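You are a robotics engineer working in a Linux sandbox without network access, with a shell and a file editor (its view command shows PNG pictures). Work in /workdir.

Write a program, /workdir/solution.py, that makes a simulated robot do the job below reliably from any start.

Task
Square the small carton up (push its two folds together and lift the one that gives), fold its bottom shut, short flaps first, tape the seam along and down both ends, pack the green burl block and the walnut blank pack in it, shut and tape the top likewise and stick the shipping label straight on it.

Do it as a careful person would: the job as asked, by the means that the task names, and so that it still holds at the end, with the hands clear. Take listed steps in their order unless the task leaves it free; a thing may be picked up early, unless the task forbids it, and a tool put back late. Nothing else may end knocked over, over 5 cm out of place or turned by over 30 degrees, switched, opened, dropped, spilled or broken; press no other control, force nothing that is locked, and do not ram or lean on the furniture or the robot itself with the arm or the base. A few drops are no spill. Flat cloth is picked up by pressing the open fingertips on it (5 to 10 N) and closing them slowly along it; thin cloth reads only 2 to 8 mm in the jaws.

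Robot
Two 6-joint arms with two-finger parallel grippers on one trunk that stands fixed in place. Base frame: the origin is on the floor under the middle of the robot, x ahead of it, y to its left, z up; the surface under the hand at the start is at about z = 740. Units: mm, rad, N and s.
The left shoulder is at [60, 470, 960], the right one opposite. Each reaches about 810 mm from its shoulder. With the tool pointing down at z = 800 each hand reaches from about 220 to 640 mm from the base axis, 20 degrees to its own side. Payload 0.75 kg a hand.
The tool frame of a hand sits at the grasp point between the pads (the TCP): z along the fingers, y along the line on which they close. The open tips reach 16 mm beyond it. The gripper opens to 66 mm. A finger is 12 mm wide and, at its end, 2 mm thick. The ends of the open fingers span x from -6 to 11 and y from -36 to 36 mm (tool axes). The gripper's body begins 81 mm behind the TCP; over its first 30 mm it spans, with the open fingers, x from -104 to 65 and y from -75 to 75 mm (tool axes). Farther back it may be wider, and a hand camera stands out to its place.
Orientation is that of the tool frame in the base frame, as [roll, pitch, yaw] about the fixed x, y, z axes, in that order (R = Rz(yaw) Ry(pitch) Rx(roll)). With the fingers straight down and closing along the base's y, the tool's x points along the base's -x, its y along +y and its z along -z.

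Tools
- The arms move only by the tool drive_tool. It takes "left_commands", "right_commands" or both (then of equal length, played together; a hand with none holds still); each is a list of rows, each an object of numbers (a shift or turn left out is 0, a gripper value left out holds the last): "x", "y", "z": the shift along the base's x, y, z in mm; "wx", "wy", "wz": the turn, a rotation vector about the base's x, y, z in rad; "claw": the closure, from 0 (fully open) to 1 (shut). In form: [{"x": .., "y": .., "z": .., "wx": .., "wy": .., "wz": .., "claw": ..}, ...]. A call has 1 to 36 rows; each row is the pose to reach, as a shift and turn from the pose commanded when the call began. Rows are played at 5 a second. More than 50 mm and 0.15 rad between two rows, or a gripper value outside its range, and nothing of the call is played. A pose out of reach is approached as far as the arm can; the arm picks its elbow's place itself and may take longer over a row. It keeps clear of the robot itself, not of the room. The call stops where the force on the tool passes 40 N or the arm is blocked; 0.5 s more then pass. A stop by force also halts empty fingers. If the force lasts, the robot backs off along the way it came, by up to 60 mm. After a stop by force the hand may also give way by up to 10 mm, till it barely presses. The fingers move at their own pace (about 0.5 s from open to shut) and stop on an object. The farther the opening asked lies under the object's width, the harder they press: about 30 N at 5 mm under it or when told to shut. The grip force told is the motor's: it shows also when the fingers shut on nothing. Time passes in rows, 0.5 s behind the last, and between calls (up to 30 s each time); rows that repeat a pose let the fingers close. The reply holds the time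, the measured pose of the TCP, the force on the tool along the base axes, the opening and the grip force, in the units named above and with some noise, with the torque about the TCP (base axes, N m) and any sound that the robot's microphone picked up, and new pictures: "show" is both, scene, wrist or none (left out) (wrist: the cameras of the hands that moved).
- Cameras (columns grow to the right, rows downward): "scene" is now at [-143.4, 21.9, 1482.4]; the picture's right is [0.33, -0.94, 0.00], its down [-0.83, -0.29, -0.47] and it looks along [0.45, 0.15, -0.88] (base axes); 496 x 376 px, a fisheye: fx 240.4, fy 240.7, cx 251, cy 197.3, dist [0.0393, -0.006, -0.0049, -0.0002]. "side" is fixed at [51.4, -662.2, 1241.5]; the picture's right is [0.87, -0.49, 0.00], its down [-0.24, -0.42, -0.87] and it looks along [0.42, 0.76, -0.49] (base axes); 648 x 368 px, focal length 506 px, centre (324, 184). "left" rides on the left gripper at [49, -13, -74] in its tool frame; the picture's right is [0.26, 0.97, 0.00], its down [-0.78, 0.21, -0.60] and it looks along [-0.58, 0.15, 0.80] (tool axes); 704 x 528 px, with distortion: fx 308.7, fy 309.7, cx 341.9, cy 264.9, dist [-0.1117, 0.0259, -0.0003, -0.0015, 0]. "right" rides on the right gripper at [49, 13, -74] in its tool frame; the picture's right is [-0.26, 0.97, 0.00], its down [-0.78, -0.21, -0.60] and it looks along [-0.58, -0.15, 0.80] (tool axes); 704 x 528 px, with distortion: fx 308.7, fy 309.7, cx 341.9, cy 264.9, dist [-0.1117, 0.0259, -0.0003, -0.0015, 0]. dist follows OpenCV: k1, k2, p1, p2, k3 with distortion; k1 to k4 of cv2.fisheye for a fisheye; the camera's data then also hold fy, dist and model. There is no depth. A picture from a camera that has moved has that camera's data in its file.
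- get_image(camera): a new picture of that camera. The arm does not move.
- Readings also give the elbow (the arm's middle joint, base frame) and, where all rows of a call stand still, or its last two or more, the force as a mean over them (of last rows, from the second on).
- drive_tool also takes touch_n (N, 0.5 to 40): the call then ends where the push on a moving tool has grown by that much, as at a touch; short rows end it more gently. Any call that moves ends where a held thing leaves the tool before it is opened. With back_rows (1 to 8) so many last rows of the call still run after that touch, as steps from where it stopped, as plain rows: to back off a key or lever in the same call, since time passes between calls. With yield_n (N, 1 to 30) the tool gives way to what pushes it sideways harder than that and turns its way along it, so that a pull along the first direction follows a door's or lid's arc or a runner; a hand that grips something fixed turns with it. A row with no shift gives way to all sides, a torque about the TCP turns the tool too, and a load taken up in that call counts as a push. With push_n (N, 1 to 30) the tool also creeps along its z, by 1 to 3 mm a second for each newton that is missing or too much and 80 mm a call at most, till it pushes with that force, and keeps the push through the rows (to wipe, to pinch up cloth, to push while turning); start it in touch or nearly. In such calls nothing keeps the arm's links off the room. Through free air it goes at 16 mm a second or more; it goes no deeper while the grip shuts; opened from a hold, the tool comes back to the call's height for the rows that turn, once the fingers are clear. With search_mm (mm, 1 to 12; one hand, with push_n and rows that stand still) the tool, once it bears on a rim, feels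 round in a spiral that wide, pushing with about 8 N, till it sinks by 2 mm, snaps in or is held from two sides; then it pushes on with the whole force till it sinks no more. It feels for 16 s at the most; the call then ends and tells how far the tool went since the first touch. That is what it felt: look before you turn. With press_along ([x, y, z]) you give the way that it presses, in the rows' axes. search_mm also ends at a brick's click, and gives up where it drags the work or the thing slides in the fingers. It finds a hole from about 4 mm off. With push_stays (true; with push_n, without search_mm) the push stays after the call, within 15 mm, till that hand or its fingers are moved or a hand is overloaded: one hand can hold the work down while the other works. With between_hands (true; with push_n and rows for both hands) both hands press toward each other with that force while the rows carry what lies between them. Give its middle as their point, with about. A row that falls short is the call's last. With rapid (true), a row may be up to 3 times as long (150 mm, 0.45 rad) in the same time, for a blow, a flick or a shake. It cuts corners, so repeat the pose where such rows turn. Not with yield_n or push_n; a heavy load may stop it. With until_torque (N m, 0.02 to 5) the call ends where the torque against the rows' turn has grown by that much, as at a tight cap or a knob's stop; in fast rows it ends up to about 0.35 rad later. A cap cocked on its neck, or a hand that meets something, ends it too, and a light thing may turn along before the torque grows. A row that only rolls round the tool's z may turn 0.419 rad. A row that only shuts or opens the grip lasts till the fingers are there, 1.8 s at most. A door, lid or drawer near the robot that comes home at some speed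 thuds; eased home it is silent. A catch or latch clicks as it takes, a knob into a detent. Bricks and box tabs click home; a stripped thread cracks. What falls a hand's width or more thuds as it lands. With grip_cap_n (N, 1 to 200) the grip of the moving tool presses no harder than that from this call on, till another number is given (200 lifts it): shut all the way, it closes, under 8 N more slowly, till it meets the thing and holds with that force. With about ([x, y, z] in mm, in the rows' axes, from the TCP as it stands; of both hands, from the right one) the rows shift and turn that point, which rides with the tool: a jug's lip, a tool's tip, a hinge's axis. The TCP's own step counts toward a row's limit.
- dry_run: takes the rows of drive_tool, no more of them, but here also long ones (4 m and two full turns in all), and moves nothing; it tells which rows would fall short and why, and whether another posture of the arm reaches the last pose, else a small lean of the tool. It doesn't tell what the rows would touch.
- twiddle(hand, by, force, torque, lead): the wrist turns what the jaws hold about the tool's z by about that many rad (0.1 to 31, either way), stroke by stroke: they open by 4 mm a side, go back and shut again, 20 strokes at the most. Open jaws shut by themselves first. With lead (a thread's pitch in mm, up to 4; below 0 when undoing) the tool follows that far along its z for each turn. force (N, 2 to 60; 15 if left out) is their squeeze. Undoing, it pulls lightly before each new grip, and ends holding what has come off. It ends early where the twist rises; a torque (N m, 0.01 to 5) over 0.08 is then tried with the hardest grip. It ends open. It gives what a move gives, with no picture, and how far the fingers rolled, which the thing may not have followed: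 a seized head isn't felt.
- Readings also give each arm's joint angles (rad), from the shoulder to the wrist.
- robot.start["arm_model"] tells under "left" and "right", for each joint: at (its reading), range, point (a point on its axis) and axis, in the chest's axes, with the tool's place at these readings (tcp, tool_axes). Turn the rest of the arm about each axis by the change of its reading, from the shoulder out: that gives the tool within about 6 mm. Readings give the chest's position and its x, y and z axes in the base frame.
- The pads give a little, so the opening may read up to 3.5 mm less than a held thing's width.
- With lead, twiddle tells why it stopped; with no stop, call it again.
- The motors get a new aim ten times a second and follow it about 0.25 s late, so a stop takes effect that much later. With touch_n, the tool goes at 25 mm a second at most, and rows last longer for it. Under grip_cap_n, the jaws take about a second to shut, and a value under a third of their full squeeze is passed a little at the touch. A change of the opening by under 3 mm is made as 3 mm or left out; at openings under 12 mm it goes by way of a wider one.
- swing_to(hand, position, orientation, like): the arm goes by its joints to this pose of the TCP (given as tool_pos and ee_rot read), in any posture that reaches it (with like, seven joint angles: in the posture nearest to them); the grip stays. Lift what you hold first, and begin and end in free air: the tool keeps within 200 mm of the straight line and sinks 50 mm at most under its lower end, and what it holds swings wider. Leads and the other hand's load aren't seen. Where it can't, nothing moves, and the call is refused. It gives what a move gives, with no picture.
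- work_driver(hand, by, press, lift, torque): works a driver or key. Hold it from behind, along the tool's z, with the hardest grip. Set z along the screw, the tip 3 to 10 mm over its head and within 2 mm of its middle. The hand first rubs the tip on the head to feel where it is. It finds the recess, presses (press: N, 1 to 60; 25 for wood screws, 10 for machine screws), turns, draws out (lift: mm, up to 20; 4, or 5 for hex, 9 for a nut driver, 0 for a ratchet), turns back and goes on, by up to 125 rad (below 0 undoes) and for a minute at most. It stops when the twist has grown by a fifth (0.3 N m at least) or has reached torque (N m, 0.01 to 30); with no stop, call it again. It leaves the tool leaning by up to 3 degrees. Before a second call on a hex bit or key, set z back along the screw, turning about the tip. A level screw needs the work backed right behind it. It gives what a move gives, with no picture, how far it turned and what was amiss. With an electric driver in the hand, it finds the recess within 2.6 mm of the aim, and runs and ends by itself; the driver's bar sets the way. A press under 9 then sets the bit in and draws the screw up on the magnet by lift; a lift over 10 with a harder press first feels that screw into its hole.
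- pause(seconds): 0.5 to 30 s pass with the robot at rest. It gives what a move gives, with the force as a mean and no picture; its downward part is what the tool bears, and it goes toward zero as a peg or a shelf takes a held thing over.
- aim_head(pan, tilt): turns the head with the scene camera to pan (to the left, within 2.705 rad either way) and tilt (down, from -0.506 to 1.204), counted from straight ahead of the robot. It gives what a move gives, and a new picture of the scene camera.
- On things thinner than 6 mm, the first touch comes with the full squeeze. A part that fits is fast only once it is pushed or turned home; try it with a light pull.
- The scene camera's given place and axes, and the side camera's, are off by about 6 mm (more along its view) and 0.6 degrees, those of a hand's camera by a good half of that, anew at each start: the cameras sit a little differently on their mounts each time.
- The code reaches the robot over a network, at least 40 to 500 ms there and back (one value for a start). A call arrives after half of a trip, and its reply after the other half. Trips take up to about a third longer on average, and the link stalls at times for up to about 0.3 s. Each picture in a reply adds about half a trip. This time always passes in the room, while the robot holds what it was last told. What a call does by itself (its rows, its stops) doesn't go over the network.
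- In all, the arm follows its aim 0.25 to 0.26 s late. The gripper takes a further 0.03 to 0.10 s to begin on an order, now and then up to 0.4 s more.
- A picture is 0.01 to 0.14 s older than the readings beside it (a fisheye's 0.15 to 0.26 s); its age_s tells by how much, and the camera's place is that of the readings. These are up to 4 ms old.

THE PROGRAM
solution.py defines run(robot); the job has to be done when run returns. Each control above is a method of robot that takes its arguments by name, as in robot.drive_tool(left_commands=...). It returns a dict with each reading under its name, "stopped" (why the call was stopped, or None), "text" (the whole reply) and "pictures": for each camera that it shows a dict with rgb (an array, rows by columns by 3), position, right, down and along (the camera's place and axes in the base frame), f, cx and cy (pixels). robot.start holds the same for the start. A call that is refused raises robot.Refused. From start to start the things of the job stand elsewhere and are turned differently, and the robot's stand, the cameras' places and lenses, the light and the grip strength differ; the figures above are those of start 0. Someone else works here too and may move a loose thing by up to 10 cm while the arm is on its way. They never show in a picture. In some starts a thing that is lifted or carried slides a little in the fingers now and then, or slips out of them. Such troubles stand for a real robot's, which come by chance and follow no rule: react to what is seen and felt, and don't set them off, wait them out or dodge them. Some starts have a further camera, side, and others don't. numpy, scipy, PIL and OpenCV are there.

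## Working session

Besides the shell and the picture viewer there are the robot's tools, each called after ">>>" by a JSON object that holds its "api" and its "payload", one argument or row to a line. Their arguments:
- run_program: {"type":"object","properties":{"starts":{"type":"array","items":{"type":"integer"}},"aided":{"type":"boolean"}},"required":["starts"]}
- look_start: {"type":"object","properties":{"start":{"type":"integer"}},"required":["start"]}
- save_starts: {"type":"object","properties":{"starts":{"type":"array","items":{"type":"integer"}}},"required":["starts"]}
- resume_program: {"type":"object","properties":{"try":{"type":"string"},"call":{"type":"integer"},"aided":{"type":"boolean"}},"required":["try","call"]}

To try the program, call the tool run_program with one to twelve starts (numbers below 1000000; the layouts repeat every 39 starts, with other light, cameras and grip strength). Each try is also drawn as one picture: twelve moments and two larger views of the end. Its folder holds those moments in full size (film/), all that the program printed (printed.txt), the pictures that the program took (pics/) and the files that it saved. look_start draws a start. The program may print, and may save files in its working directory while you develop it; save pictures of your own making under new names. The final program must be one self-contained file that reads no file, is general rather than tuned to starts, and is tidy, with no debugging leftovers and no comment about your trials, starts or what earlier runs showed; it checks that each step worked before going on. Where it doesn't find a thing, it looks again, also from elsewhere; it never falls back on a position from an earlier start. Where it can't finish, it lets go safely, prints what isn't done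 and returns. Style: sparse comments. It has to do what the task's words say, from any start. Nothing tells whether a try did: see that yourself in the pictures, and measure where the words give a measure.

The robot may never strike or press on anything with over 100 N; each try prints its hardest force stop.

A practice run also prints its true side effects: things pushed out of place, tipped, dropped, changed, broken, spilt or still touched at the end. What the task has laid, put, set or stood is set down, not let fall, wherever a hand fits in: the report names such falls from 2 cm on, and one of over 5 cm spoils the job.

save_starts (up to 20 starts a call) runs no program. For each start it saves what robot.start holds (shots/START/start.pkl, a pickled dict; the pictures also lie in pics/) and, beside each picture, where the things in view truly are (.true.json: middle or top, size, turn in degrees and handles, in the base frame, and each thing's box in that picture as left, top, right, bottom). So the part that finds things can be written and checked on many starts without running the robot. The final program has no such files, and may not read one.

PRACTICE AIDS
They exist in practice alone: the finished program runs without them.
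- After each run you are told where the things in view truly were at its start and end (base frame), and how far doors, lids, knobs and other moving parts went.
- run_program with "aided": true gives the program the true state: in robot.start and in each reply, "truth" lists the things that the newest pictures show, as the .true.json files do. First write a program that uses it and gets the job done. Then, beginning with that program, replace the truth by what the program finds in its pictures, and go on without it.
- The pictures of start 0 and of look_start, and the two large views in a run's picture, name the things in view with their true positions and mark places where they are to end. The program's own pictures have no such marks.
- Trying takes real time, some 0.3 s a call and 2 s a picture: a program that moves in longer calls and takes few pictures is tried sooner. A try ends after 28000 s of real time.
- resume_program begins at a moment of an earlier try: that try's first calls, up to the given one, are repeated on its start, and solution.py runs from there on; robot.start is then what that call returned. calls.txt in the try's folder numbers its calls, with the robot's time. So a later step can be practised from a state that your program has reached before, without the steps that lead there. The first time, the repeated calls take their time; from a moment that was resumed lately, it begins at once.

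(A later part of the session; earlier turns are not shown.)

View /workdir/runs/004_start1/film.png

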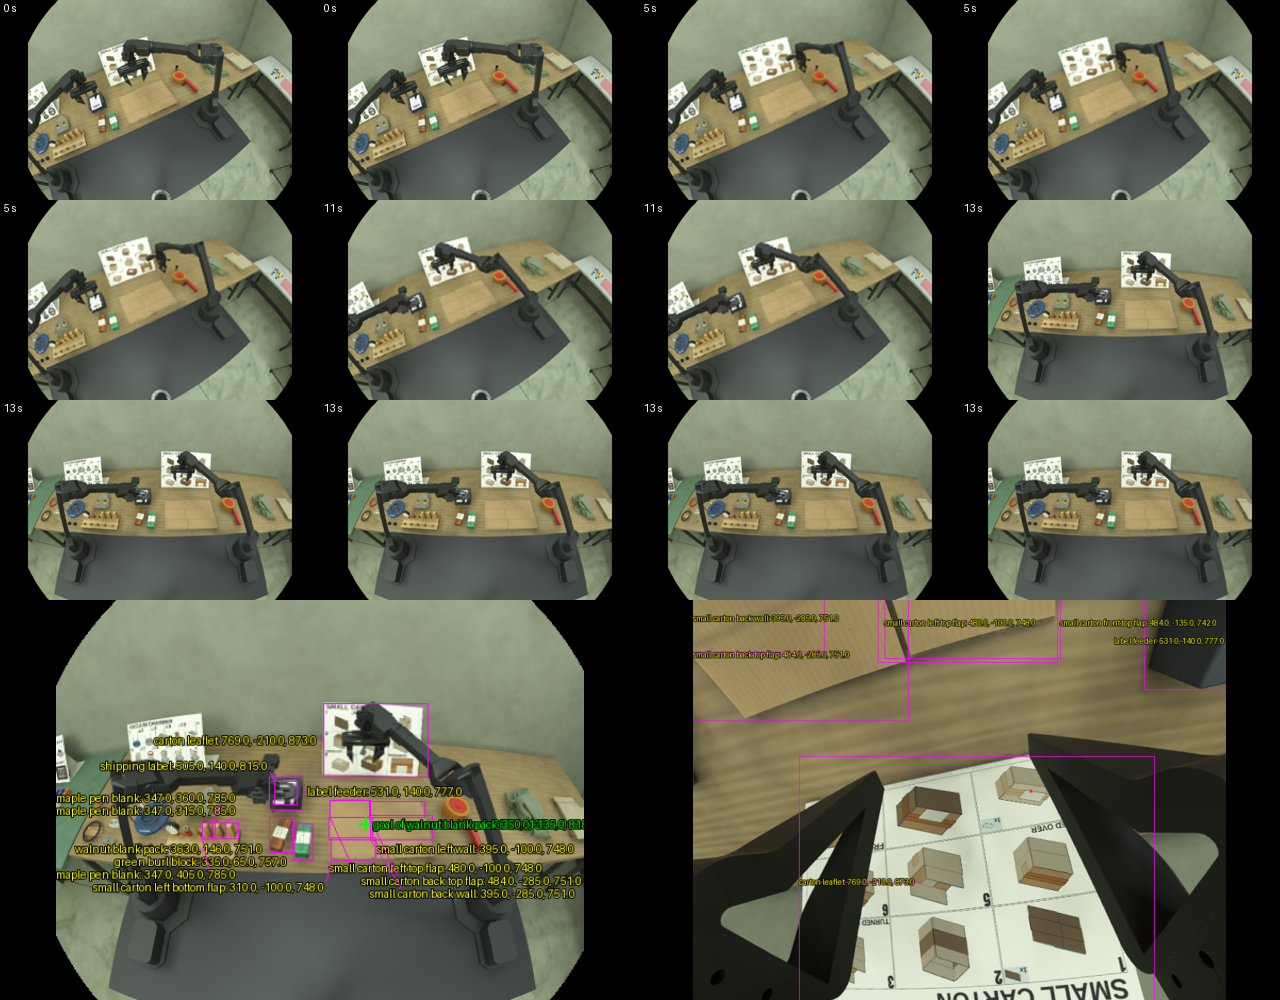

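```bash
cd /workdir; cat > mont.py <<'E'
#!/usr/bin/env python3
"""mont.py out cols scale files...  (file may end in @x0,y0,x1,y1)"""
import sys,os
from PIL import Image, ImageDraw
def mont(out,cols,scale,files):
    ims=[]
    for f in files:
        crop=None
        if '@' in f: f,c=f.split('@'); crop=tuple(map(int,c.split(',')))
        im=Image.open(f).convert('RGB')
        if crop: im=im.crop(crop)
        im=im.resize((int(im.width*scale),int(im.height*scale)),Image.LANCZOS)
        ImageDraw.Draw(im).text((3,3),os.path.basename(f)[:-4],fill=(255,255,0))
        ims.append(im)
    W=max(i.width for i in ims);H=max(i.height for i in ims)
    rows=(len(ims)+cols-1)//cols
    M=Image.new('RGB',(W*cols,H*rows))
    for i,im in enumerate(ims): M.paste(im,((i%cols)*W,(i//cols)*H))
    M.save(out)
if __name__=='__main__':
    mont(sys.argv[1],int(sys.argv[2]),float(sys.argv[3]),sys.argv[4:])
E
P=runs/004_start1/pics; python3 mont.py v/a.png 3 0.9 $P/002_right.png $P/004_right.png $P/006_right.png $P/009_right.png $P/011_right.png $P/014_left.png
```

```text
(no output)
```

View /workdir/v/a.png

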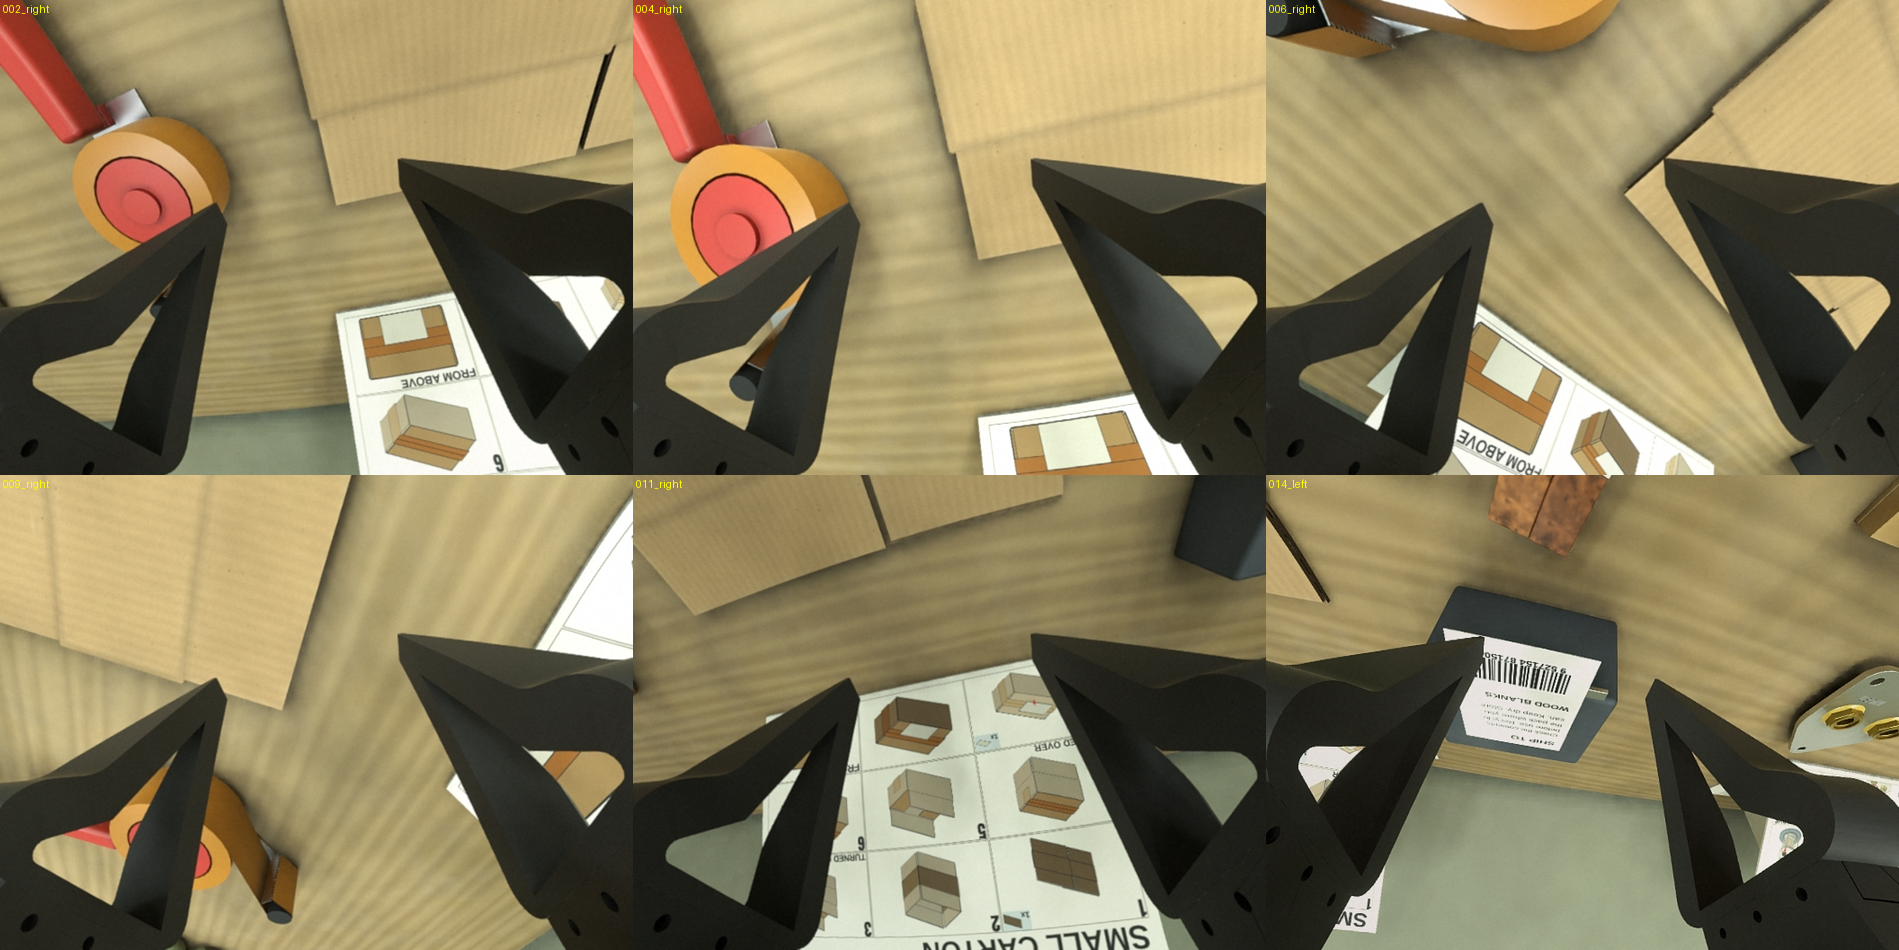

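```bash
mkdir -p /workdir/src; cd /workdir; cat > src/a_core.py <<'E'
import math

import cv2
import numpy as np
from scipy import ndimage
from scipy.optimize import least_squares
from scipy.spatial.transform import Rotation

X, Y, Z = np.eye(3)
DOWN = np.diag([-1.0, 1.0, -1.0])


class Failed(Exception):
    pass


def vec(*a):
    return np.array(a, float)


def unit(v):
    return np.asarray(v, float) / np.linalg.norm(v)


def rot(axis, deg):
    return Rotation.from_rotvec(unit(axis) * math.radians(deg)).as_matrix()


def rotvec(R):
    return Rotation.from_matrix(R).as_rotvec()


def from_rotvec(w):
    return Rotation.from_rotvec(w).as_matrix()


def pose(p=(0, 0, 0), R=np.eye(3)):
    T = np.eye(4)
    T[:3, :3], T[:3, 3] = R, p
    return T


def inv(T):
    return pose(-T[:3, :3].T @ T[:3, 3], T[:3, :3].T)


def apply(T, p):
    return np.asarray(p, float) @ T[:3, :3].T + T[:3, 3]


def shifted(T, d):
    return pose(T[:3, 3] + d, T[:3, :3])


def blend(A, B, s):
    w = rotvec(B[:3, :3] @ A[:3, :3].T)
    return pose(A[:3, 3] + s * (B[:3, 3] - A[:3, 3]), from_rotvec(s * w) @ A[:3, :3])


def gap(A, B):
    return np.linalg.norm(B[:3, 3] - A[:3, 3]), np.linalg.norm(rotvec(B[:3, :3] @ A[:3, :3].T))


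def aim(z, x):
    """Tool axes with the fingers along z and the camera's side as near to x as can be."""
    z = unit(z)
    y = unit(np.cross(z, x))
    return np.column_stack([np.cross(y, z), y, z])


def ry(a):
    c, s = math.cos(a), math.sin(a)
    return np.array([[c, 0, s], [0, 1, 0], [-s, 0, c]])


def rz(a):
    c, s = math.cos(a), math.sin(a)
    return np.array([[c, -s, 0], [s, c, 0], [0, 0, 1]])


UPPER, CRANK, FORE, HAND = 305.9, 0.196, 300.0, 199.8
Q_LOW = vec(-3.05, -1.81, 0.035, -3.05, -1.83, -3.05)
Q_HIGH = vec(3.05, 1.22, 3.10, 3.05, 2.19, 3.05)
SIGN = {"left": -1, "right": 1}


def shoulder(side):
    return vec(60, -470 * SIGN[side], 960)


def forward(side, q, joints=False):
    s = SIGN[side]
    R = rz(s * q[0])
    elbow = shoulder(side) + R @ ry(q[1] + CRANK) @ Z * UPPER
    R = R @ ry(q[1] + q[2])
    wrist = elbow + R[:, 2] * FORE
    R = R @ rz(s * q[3]) @ ry(q[4]) @ rz(s * q[5])
    T = pose(wrist + R[:, 2] * HAND, R)
    return (T, elbow, wrist) if joints else T


def inverse(side, T):
    """The joint sets, elbow up, that put the tool at T, whatever the joints' ranges."""
    s = SIGN[side]
    w = T[:3, 3] - T[:3, 2] * HAND - shoulder(side)
    c = (w @ w - UPPER ** 2 - FORE ** 2) / (2 * UPPER * FORE)
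    if abs(c) >= 1:
        return []
    bend = math.acos(c)
    waist = math.atan2(w[1], w[0])
    q1 = math.atan2(math.hypot(w[0], w[1]), w[2]) - math.atan2(FORE * math.sin(bend), UPPER + FORE * c) - CRANK
    q2 = bend + CRANK
    M = (rz(waist) @ ry(q1 + q2)).T @ T[:3, :3]
    out = []
    for k in (1, -1):
        q3 = math.atan2(k * M[1, 2], k * M[0, 2])
        q5 = math.atan2(k * M[2, 1], -k * M[2, 0])
        out.append(vec(s * waist, q1, q2, s * q3, k * math.acos(np.clip(M[2, 2], -1, 1)), s * q5))
    return out


def margin(q):
    return min((q - Q_LOW).min(), (Q_HIGH - q).min(), q[2] - CRANK - 0.15)


class Camera:
    def __init__(self, picture, T=None):
        self.rgb = picture["rgb"]
        self.T = pose(picture["position"], np.column_stack([picture[k] for k in ("right", "down", "along")]))
        u, _, vt = np.linalg.svd(self.T[:3, :3])
        self.T[:3, :3] = u @ vt
        if T is not None:
            self.T = T
        self.K = np.array([[picture["f"], 0, picture["cx"]], [0, picture.get("fy", picture["f"]), picture["cy"]], [0, 0, 1.0]])
        self.fisheye = picture.get("model") == "fisheye"
        self.dist = np.array(picture.get("dist", np.zeros(5)), float)

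    def pixels(self, p):
        """Pixels of points given in the camera's own frame."""
        z = np.maximum(p[..., 2], 1e-3)
        x, y = p[..., 0] / z, p[..., 1] / z
        r2 = x * x + y * y
        d = self.dist
        if self.fisheye:
            r = np.sqrt(r2) + 1e-9
            t = np.arctan(r)
            k = t * (1 + d[0] * t ** 2 + d[1] * t ** 4 + d[2] * t ** 6 + d[3] * t ** 8) / r
            u, v = x * k, y * k
        else:
            m = np.minimum(r2, 3.0)
            k = 1 + d[0] * m + d[1] * m ** 2 + d[4] * m ** 3
            u = x * k + 2 * d[2] * x * y + d[3] * (m + 2 * np.minimum(x * x, 3))
            v = y * k + d[2] * (m + 2 * np.minimum(y * y, 3)) + 2 * d[3] * x * y
        return np.stack([self.K[0, 0] * u + self.K[0, 2], self.K[1, 1] * v + self.K[1, 2]], -1)

    def project(self, p):
        return self.pixels(apply(inv(self.T), p))

    def rays(self, px):
        px = np.asarray(px, float).reshape(-1, 1, 2)
        if self.fisheye:
            n = cv2.fisheye.undistortPoints(px, self.K, self.dist)
        else:
            n = cv2.undistortPointsIter(px, self.K, self.dist, None, None, (cv2.TERM_CRITERIA_COUNT, 20, 0))
        d = np.column_stack([n.reshape(-1, 2), np.ones(len(px))]) @ self.T[:3, :3].T
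        return d / np.linalg.norm(d, axis=1, keepdims=True)

    def on_plane(self, px, point, normal=Z):
        d, o = self.rays(px), self.T[:3, 3]
        return o + d * (((point - o) @ normal) / (d @ normal))[:, None]
E
cat > src/b_robot.py <<'E'


def row(base, T, claw):
    d = T[:3, 3] - base[:3, 3]
    w = rotvec(T[:3, :3] @ base[:3, :3].T)
    out = dict(zip(("x", "y", "z", "wx", "wy", "wz"), map(float, (*d, *w))))
    if claw is not None:
        out["claw"] = float(claw)
    return out


class Arm:
    def __init__(self, rig, side):
        self.rig, self.side = rig, side
        self.cmd = self.read

    @property
    def read(self):
        r = self.rig.last
        return pose(r[self.side + "_tool_pos"], Rotation.from_euler("xyz", r[self.side + "_ee_rot"]).as_matrix())

    @property
    def q(self):
        return np.delete(np.array(self.rig.last[self.side + "_joint angles"], float), 2)

    @property
    def opening(self):
        return self.rig.last[self.side + "_finger_gap"]

    @property
    def force(self):
        return np.array(self.rig.last[self.side + "_contact_force"], float)


class Rig:
    def __init__(self, robot):
        self.robot, self.last = robot, robot.start
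        self.left, self.right = Arm(self, "left"), Arm(self, "right")

    def call(self, name, **args):
        reply = getattr(self.robot, name)(**args)
        if "left_tool_pos" in reply:
            self.last = reply
        return reply

    def drive(self, paths, claws={}, speed=150.0, spin=0.6, hold=0, **options):
        """Take the arms through lists of poses of equal length; returns why it was stopped, or None."""
        arms = list(paths)
        steps = {a: [] for a in arms}
        at = {a: a.cmd for a in arms}
        for i in range(len(paths[arms[0]])):
            gaps = [gap(at[a], paths[a][i]) for a in arms]
            n = max(1, *(math.ceil(max(d / min(speed / 5, 48), w / min(spin / 5, 0.145)) - 1e-6) for d, w in gaps))
            for a in arms:
                steps[a] += [blend(at[a], paths[a][i], (k + 1) / n) for k in range(n)]
                at[a] = paths[a][i]
        for a in arms:
            steps[a] += [at[a]] * hold
        total = len(steps[arms[0]])
        size = math.ceil(total / math.ceil(total / 36))
        for i in range(0, total, size):
            rows = {a.side + "_commands": [row(a.cmd, T, claws.get(a)) for T in steps[a][i:i + size]] for a in arms}
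            reply = self.call("drive_tool", **rows, **options)
            for a in arms:
                a.cmd = a.read if reply["stopped"] else steps[a][i:i + size][-1]
            if reply["stopped"]:
                return reply["stopped"]

    def go(self, arm, *poses, claw=None, **options):
        return self.drive({arm: list(poses) or [arm.cmd]}, {arm: claw}, **options)

    def swing(self, arm, T, like=None):
        args = {} if like is None else {"like": [float(a) for a in np.insert(like, 2, 0)]}
        reply = self.call("swing_to", hand=arm.side, position=[float(a) for a in T[:3, 3]],
                          orientation=[float(a) for a in Rotation.from_matrix(T[:3, :3]).as_euler("xyz")], **args)
        arm.cmd = arm.read if reply["stopped"] else T
        return reply["stopped"]

    def picture(self, name):
        return self.robot.get_image(camera=name)["pictures"][name]
E
cat > src/dev.py <<'E'

import pickle, json
np.set_printoptions(precision=1, suppress=True, linewidth=200)
LOG = []
def tstr(r):
    out = []
    for t in r.get('truth', []):
        n = t['name']
        if n.startswith('small carton ') and 'now' in t:
            out.append('%s=%d' % (''.join(w[0] for w in n.split()[2:]) if 'back' not in n else 'K' + ''.join(w[0] for w in n.split()[3:]), t['now']))
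        elif n in ('small carton', 'red tape gun', 'shipping label') or 'tape' in n:
            out.append('%s%s y%d t%d;' % (n.split()[-1], [int(a) for a in t['centre']], t['yaw'], t['tilt']))
    return ' '.join(sorted(out))
class Spy:
    def __init__(self, robot):
        self.r, self.start, self.Refused, self.n = robot, robot.start, robot.Refused, 0
        self.truth = {t['name']: t for t in robot.start.get('truth', [])}
        self.fresh = robot.start
        self.last = robot.start
    def __getattr__(self, name):
        f = getattr(self.r, name)
        def g(**a):
            r = f(**a)
            self.n += 1
            self.fresh = r
            if 'left_tool_pos' in r: self.last = r
            for t in r.get('truth', []): self.truth[t['name']] = t
            LOG.append(dict(n=self.n, name=name, args=a, reply={k: v for k, v in r.items() if k != 'pictures'},
                            pics={c: {k: v for k, v in p.items() if k != 'rgb'} for c, p in r.get('pictures', {}).items()}))
            if r.get('stopped'): print('  [%d] STOPPED %s' % (self.n, r['stopped']))
            for k in r:
                if 'sound' in k or 'heard' in k or 'short' in k: print('  [%d] %s: %s' % (self.n, k, r[k]))
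            return r
        return g
def state(rig, tag=''):
    s = '[%d t=%.0f] %s' % (rig.robot.n, rig.last['time_s'], tag)
    for a in (rig.left, rig.right):
        s += ' | %s p%s e%s F%s g%.0f' % (a.side[0].upper(), a.read[:3, 3].round().astype(int), (a.read[:3, 3] - a.cmd[:3, 3]).round().astype(int), a.force.round().astype(int), a.opening)
    print(s)
def snap(rig, tag='', cams=('side',)):
    for c in cams: rig.picture(c)
    state(rig, tag)
    print('      ', tstr(rig.robot.fresh))
def run(robot):
    rig = Rig(Spy(robot))
    try:
        experiment(rig)
    finally:
        pickle.dump(LOG, open('log.pkl', 'wb'))
E
cat > mk.sh <<'E'
#!/bin/bash
# mk.sh experiment.py : builds solution.py from src/[a-c]_*.py + dev.py + experiment
cd /workdir; cat src/?_*.py src/dev.py "$@" > solution.py; python3 -m py_compile solution.py
E
chmod +x mk.sh; mkdir -p ex; cat > ex/e1.py <<'E'

CAM = {'right': pose([49, 13, -74], np.column_stack([[-0.26, 0.97, 0], [-0.78, -0.21, -0.60], [-0.58, -0.15, 0.80]])),
       'left': pose([49, -13, -74], np.column_stack([[0.26, 0.97, 0], [-0.78, 0.21, -0.60], [-0.58, 0.15, 0.80]]))}
def experiment(rig):
    L, R = rig.left, rig.right
    rig.call('aim_head', pan=-0.3, tilt=0.95)
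    # hold the gun by its handle from above and lift it
    h = vec(337, -568, 769)
    Rg = rot(Z, 5) @ DOWN
    for p, Rm in [([330, -540, 960], Rg), ([400, -540, 900], rot(Z, 5) @ rot(Y, -25) @ DOWN), ([500, -530, 880], rot(Z, 5) @ rot(Y, -25) @ DOWN)]:
        rig.swing(R, pose(p, Rm)); snap(rig, 'view', ('right',))
    rig.swing(R, pose(h + [0, 0, 100], Rg)); snap(rig, 'above', ('right',))
    rig.go(R, pose(h + [25, 2, 60], Rg), pose(h + [25, 2, 0], Rg), speed=80); snap(rig, 'at', ('right', 'side'))
    rig.go(R, claw=1, hold=4); snap(rig, 'grip', ('right',))
    rig.go(R, shifted(R.cmd, [0, 0, 120]), speed=80); snap(rig, 'lift', ('right', 'side'))
    print(rig.last['text'])
    print(rig.robot.truth['red tape gun'])
    rig.go(R, pose([330, -250, 900], rot(Z, 60) @ DOWN), speed=150); snap(rig, 'show', ('right', 'side'))
    print(rig.robot.truth['red tape gun'])
    tip = vec(330, -250, 900) + rot(Z, 60) @ vec(200, 0, 0)
    for d in [(0, 1, 0.8), (-0.6, 0.8, 0.3), (-0.3, 0.3, 1), (0.3, 1, 0.2), (-1, 0.6, 0.6)]:
        d = unit(d)
        C = pose(tip + d * 210, aim(-d, np.cross(Z, d)) )
        T = C @ pose(R=rot(X, -18)) @ inv(CAM['left'])
        u, _, vt = np.linalg.svd(T[:3, :3]); T[:3, :3] = u @ vt
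        print(T[:3, 3], [np.round(q, 2).tolist() for q in inverse('left', T)])
        try:
            rig.swing(L, T); snap(rig, 'lview', ('left',))
        except rig.robot.Refused as e: print(e)
E
./mk.sh ex/e1.py; python3 -c "
from solution import *
import pickle
d=pickle.load(open('shots/0/start.pkl','rb'))
for s in ('left','right'):
    q=np.delete(d['arm_model'][s]['at'],2); T=forward(s,q); print(T[:3,3],d['arm_model'][s]['tcp'],np.abs(T[:3,:3].T-np.array(d['arm_model'][s]['tool_axes'])).max(), np.abs(inverse(s,T)[0]-q).max())
"
```

```text
[ 359.   214.2 1045.2] [359.0, 214.2, 85.2] 0.0008927282873247566 1.1102230246251565e-16
[ 343.1  -77.8 1025. ] [343.1, -77.8, 65.0] 0.0007972580804793822 6.661338147750939e-16
```

>>> {"api": "run_program", "payload": {
  "starts": [1],
  "aided": true
}}

```text
start 1: the program ran to its end; ended at 38 s after 30 calls; force stops 0; side effects: ship gun is still touched; picture: runs/005_start1/film.png
truly, at the start (base frame, mm): small carton middle [395.0, -135.0, 742.0], turned -90.0 degrees; green burl block middle [335.0, 65.0, 757.0], turned -4.0 degrees; small carton inside top [350.0, -135.0, 818.0], turned -90.0 degrees; walnut blank pack middle [363.0, 146.0, 751.0], turned -14.0 degrees; shipping label middle [505.0, 140.0, 815.0], turned -90.0 degrees; label feeder middle [531.0, 140.0, 777.0], turned -90.0 degrees; maple pen blank middle [347.0, 315.0, 785.0], turned -90.0 degrees; small carton left bottom flap middle [310.0, -100.0, 748.0], turned to 0.0 degrees (shut 90.0, open 0.0); small carton front bottom flap middle [306.0, -135.0, 742.0], turned to 0.0 degrees (shut 90.0, open 0.0); maple pen blank middle [347.0, 360.0, 785.0], turned -90.0 degrees; small carton left wall middle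 [395.0, -100.0, 748.0], turned to 2.0 degrees (shut 90.0, open 0.0); blue sealing ring middle [281.0, 331.0, 767.0], turned -90.0 degrees; small carton back bottom flap middle [306.0, -285.0, 751.0], turned to 0.0 degrees (shut 90.0, open 0.0); small carton back wall middle [395.0, -285.0, 751.0], turned to 178.0 degrees (shut 90.0, open 0.0); small carton left top flap middle [480.0, -100.0, 748.0], turned to 0.0 degrees (shut 90.0, open 0.0); maple pen blank middle [347.0, 405.0, 785.0], turned -90.0 degrees
truly, at the end (base frame, mm): green burl block middle [248.0, 200.0, 757.0], turned 22.0 degrees; small carton inside top [215.0, 37.0, 822.0], turned -66.0 degrees; walnut blank pack middle [361.0, 235.0, 751.0], turned -27.0 degrees; shipping label middle [495.0, 148.0, 815.0], turned -96.0 degrees; red tape gun middle [345.0, -199.0, 850.0], turned 56.0 degrees; small carton back wall middle [317.0, -79.0, 749.0], turned to 178.0 degrees (shut 90.0, open 0.0); small carton back top flap middle [397.0, -42.0, 749.0], turned to 0.4 degrees (shut 90.0, open 0.0); small carton right bottom flap middle [254.0, -146.0, 742.0], turned to 0.0 degrees (shut 90.0, open 0.0); small carton back bottom flap middle [236.0, -116.0, 749.0], turned to 0.0 degrees (shut 90.0, open 0.0); small carton front top flap middle [335.0, 94.0, 746.0], turned to 0.0 degrees (shut 90.0, open 0.0); small carton left wall middle [240.0, 89.0, 753.0], turned to 2.0 degrees (shut 90.0, open 0.0); small carton left top flap middle [318.0, 125.0, 753.0], turned to 0.0 degrees (shut 90.0, open 0.0); small carton front bottom flap middle [174.0, 21.0, 746.0], turned to 0.0 degrees (shut 90.0, open 0.0); small carton left bottom flap middle [163.0, 54.0, 753.0], turned to 0.0 degrees (shut 90.0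, open 0.0); label feeder middle [521.0, 146.0, 777.0], turned -96.0 degrees; maple pen blank middle [347.0, 315.0, 785.0], turned -90.0 degrees
truly, parts that move: small carton left bottom flap turns from 90 (shut) to 0 (open) degrees: 0 at the start, 0 to 0 on the way, 0 at the end; small carton front bottom flap turns from 90 (shut) to 0 (open) degrees: 0 at the start, 0 to 0 on the way, 0 at the end; small carton left wall turns from 90 (shut) to 0 (open) degrees: 2 at the start, 2 to 2 on the way, 2 at the end; small carton back bottom flap turns from 90 (shut) to 0 (open) degrees: 0 at the start, 0 to 0 on the way, 0 at the end; small carton back wall turns from 90 (shut) to 0 (open) degrees: 178 at the start, 178 to 178 on the way, 178 at the end; small carton left top flap turns from 90 (shut) to 0 (open) degrees: 0 at the start, 0 to 0 on the way, 0 at the end; small carton right bottom flap turns from 90 (shut) to 0 (open) degrees: -0 at the start, -0 to -0 on the way, 0 at the end; small carton right wall turns from 90 (shut) to 0 (open) degrees: 2 at the start, 2 to 2 on the way, 2 at the end
255.1]
right joints allow a turn about the tool's z of: [3.316, -2.618]
chest position: [-0.0, -0.0, 960.0]
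chest axes: [[1.0, 0.0, -0.0001], [0.0, 1.0, 0.0001], [0.0001, -0.0001, 1.0]]
head pan, tilt: [-0.302, 0.951]
{'name': 'red tape gun', 'centre': [417.0, -539.0, 840.0], 'size': [307.0, 125.0, 58.0], 'yaw': 6.0, 'tilt': 30, 'foot_top_z': [736.0, 943.0], 'handles': [[338.0, -565.0, 886.0]]}
[20 t=19] show | L p[394 137 972] e[0 0 0] F[ 1 -1  1] g66 | R p[ 326 -258  894] e[-4 -8 -6] F[-2 -3 -1] g23
       Kbf=0 Ktf=0 Kw=178 carton[255, 58, 746] y-66 t2; ftf=0 gun[345, -200, 850] y56 t37; label[505, 140, 815] y-90 t0; ltf=0 lw=2 rbf=0
{'name': 'red tape gun', 'centre': [345.0, -200.0, 850.0], 'size': [307.0, 125.0, 58.0], 'yaw': 56.0, 'tilt': 37, 'foot_top_z': [728.0, 971.0], 'handles': [[318.0, -270.0, 907.0]]}
[430.1  35.1 958.3] [[0.59, 0.5, 1.66, 1.58, 0.9, 0.82], [0.59, 0.5, 1.66, -1.56, -0.9, -2.32]]
[22 t=22] lview | L p[426  34 952] e[-4 -1 -6] F[ 0 -1  1] g66 | R p[ 326 -258  894] e[-4 -8 -6] F[-1 -3 -2] g23
       Kbf=0 Ktf=0 Kw=178 fbf=0 ftf=0 gun[345, -199, 850] y56 t37; label[505, 140, 815] y-90 t0; lbf=0 ltf=0 lw=2 rbf=0
[354.8  23.7 912.2] [[1.02, 0.58, 2.15, -3.04, 1.19, -0.3], [1.02, 0.58, 2.15, 0.1, -1.19, 2.84]]
[24 t=25] lview | L p[358  26 907] e[ 4  3 -5] F[ 1 -1  1] g66 | R p[ 326 -258  894] e[-4 -8 -6] F[-1 -3 -2] g23
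       Kbf=0 Ktf=0 Kw=178 fbf=0 ftf=0 gun[345, -199, 850] y56 t37; label[505, 140, 815] y-90 t0; lbf=0 ltf=0 lw=2 rbf=0
[ 380.   -26.6 1004.4] [[1.06, 0.39, 1.39, -0.29, 0.67, -2.97], [1.06, 0.39, 1.39, 2.85, -0.67, 0.17]]
[26 t=30] lview | L p[382 -22 977] e[  1   5 -28] F[ 1  0 -1] g66 | R p[ 326 -258  894] e[-4 -8 -6] F[-1 -3 -1] g23
       Kbf=0 Ktf=0 Kw=178 fbf=0 ftf=0 gun[345, -199, 850] y56 t37; label[505, 140, 815] y-90 t0; lbf=0 ltf=0 lw=2 rbf=0
[466.4  44.  899.3] [[0.47, 1.03, 1.22, 1.79, 1.52, 0.61], [0.47, 1.03, 1.22, -1.35, -1.52, -2.54]]
[28 t=34] lview | L p[461  26 955] e[ -5 -18  55] F[  9 -13  28] g66 | R p[ 327 -258  894] e[-3 -8 -6] F[-1 -4 -1] g23
       Kbf=0 Ktf=0 Kw=178 fbf=0 ftf=0 gun[345, -200, 850] y56 t37; label[505, 140, 815] y-90 t0; lbf=0 ltf=0 lw=2 rbf=0
[326.1 -14.3 934.9] [[1.32, 0.51, 1.92, -2.13, 0.96, -0.85], [1.32, 0.51, 1.92, 1.01, -0.96, 2.29]]
[30 t=38] lview | L p[329 -11 916] e[  2   3 -19] F[ 0 -2 -1] g66 | R p[ 327 -258  894] e[-3 -8 -6] F[-1 -3 -2] g23
       Kbf=0 Ktf=0 Kw=178 fbf=0 ftf=0 gun[345, -199, 850] y56 t37; label[495, 148, 815] y-96 t0; lbf=0 ltf=0 lw=2 rbf=0
```

```bash
cd /workdir; P=runs/005_start1/pics; ls $P/*.png | xargs -n1 basename | tr '\n' ' '; python3 mont.py v/a.png 3 0.9 $(ls $P/*_right.png | tail -8) $(ls $P/*_side.png | tail -1); python3 mont.py v/b.png 3 0.9 $(ls $P/*_left.png | tail -5); head -40 runs/005_start1/printed.txt
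```

```text
000_left.png 000_right.png 000_scene.png 000_side.png 001_scene.png 003_right.png 005_right.png 008_right.png 010_right.png 012_right.png 013_side.png 016_right.png 018_right.png 019_side.png 022_right.png 023_side.png 025_left.png 028_left.png 031_left.png 033_left.png 036_left.png [3 t=3] view | L p[394 137 972] e[0 0 0] F[ 1 -1  1] g66 | R p[ 330 -538  956] e[ 0  2 -4] F[ 2 -1  0] g66
       Kbf=0 Kw=178 carton[395, -135, 742] y-90 t0; gun[429, -543, 769] y5 t0; label[505, 140, 815] y-90 t0; ltf=0 lw=2 rbf=0 rw=2
[5 t=5] view | L p[394 137 972] e[0 0 0] F[ 1 -1  0] g66 | R p[ 399 -538  899] e[-1  2 -1] F[0 1 1] g66
       Kbf=0 Ktf=0 Kw=178 carton[395, -135, 742] y-90 t0; gun[429, -543, 769] y5 t0; label[505, 140, 815] y-90 t0; lw=2 rtf=0 rw=2
[7 t=7] view | L p[394 137 972] e[0 0 0] F[ 1 -1  1] g66 | R p[ 492 -530  871] e[-8  0 -9] F[-2  0  0] g66
       Kbf=0 Ktf=0 Kw=178 carton[395, -135, 742] y-90 t0; gun[429, -543, 769] y5 t0; label[505, 140, 815] y-90 t0; ltf=0 lw=2 rtf=0
[9 t=8] above | L p[394 137 972] e[0 0 0] F[ 1 -1  0] g66 | R p[ 338 -566  863] e[ 0  2 -6] F[ 2  0 -1] g66
       Kbf=0 Kw=178 carton[395, -135, 742] y-90 t0; gun[429, -543, 769] y5 t0; label[505, 140, 815] y-90 t0; ltf=0 lw=2 rbf=0 rw=2
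[12 t=10] at | L p[394 137 972] e[0 0 0] F[1 0 0] g66 | R p[ 362 -567  769] e[ 0 -1  0] F[0 0 1] g66
       Kbf=0 Ktf=0 Kw=178 carton[395, -135, 742] y-90 t0; gun[429, -543, 769] y5 t0; label[505, 140, 815] y-90 t0; ltf=0 lw=2 rtf=0
[14 t=13] grip | L p[394 137 972] e[0 0 0] F[ 0 -1  0] g66 | R p[ 361 -566  767] e[-1  0 -2] F[ 0 -1  3] g22
       Kbf=0 Ktf=0 Kw=178 carton[395, -135, 742] y-90 t0; gun[429, -543, 769] y5 t0; label[505, 140, 815] y-90 t0; lbf=0 ltf=0 lw=2
[17 t=16] lift | L p[394 137 972] e[0 0 0] F[1 0 1] g66 | R p[ 354 -564  874] e[ -8   2 -15] F[ 0  1 -5] g22
       Kbf=0 Ktf=0 Kw=178 carton[395, -135, 742] y-90 t0; gun[417, -539, 840] y6 t30; label[505, 140, 815] y-90 t0; lw=2 rbf=0 rw=2
time_s: 15.5
left_tool_pos: [394.3, 137.0, 971.6]
left_ee_rot: [3.128, -0.016, 3.138]
left_contact_force: [0.7, -0.2, 0.8]
left_moment: [0.05, 0.01, -0.01]
left_finger_gap: 66.0
left_grasp_force: 0.1
left_joint angles: [0.784, 0.426, 0.0, 1.269, 0.002, 1.468, 0.778]
left_elbow: [185.9, 344.1, 1208.1]
right_tool_pos: [353.7, -564.4, 874.0]
right_ee_rot: [3.124, -0.049, -3.054]
right_contact_force: [0.0, 0.6, -5.3]
right_moment: [-0.12, 0.12, 0.02]
right_finger_gap: 21.7
right_grasp_force: 28.9
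right_joint angles: [-0.309, 0.07, 0.0, 2.152, -0.003, 0.972, -0.394]
right_elbow: [136.0, -494.2, 1255.1]
right joints allow a turn about the tool's z of: [3.316, -2.618]
chest position: [-0.0, -0.0, 960.0]
chest axes: [[1.0, 0.0, -0.0001], [0.0, 1.0, 0.0001], [0.0001, -0.0001, 1.0]]
head pan, tilt: [-0.302, 0.951]
{'name': 'red tape gun', 'centre': [417.0, -539.0, 840.0], 'size': [307.0, 125.0, 58.0], 'yaw': 6.0, 'tilt': 30, 'foot_top_z': [736.0, 943.0], 'handles': [[338.0, -565.0, 886.0]]}
[20 t=19] show | L p[394 137 972] e[0 0 0] F[ 1 -1  1] g66 | R p[ 326 -258  894] e[-4 -8 -6] F[-2 -3 -1] g23
       Kbf=0 Ktf=0 Kw=178 carton[255, 58, 746] y-66 t2; ftf=0 gun[345, -200, 850] y56 t37; label[505, 140, 815] y-90 t0; ltf=0 lw=2 rbf=0
{'name': 'red tape gun', 'centre': [345.0, -200.0, 850.0], 'size': [307.0, 125.0, 58.0], 'yaw': 56.0, 'tilt': 37, 'foot_top_z': [728.0, 971.0], 'handles': [[318.0, -270.0, 907.0]]}
[430.1  35.1 958.3] [[0.59, 0.5, 1.66, 1.58, 0.9, 0.82], [0.59, 0.5, 1.66, -1.56, -0.9, -2.32]]
```

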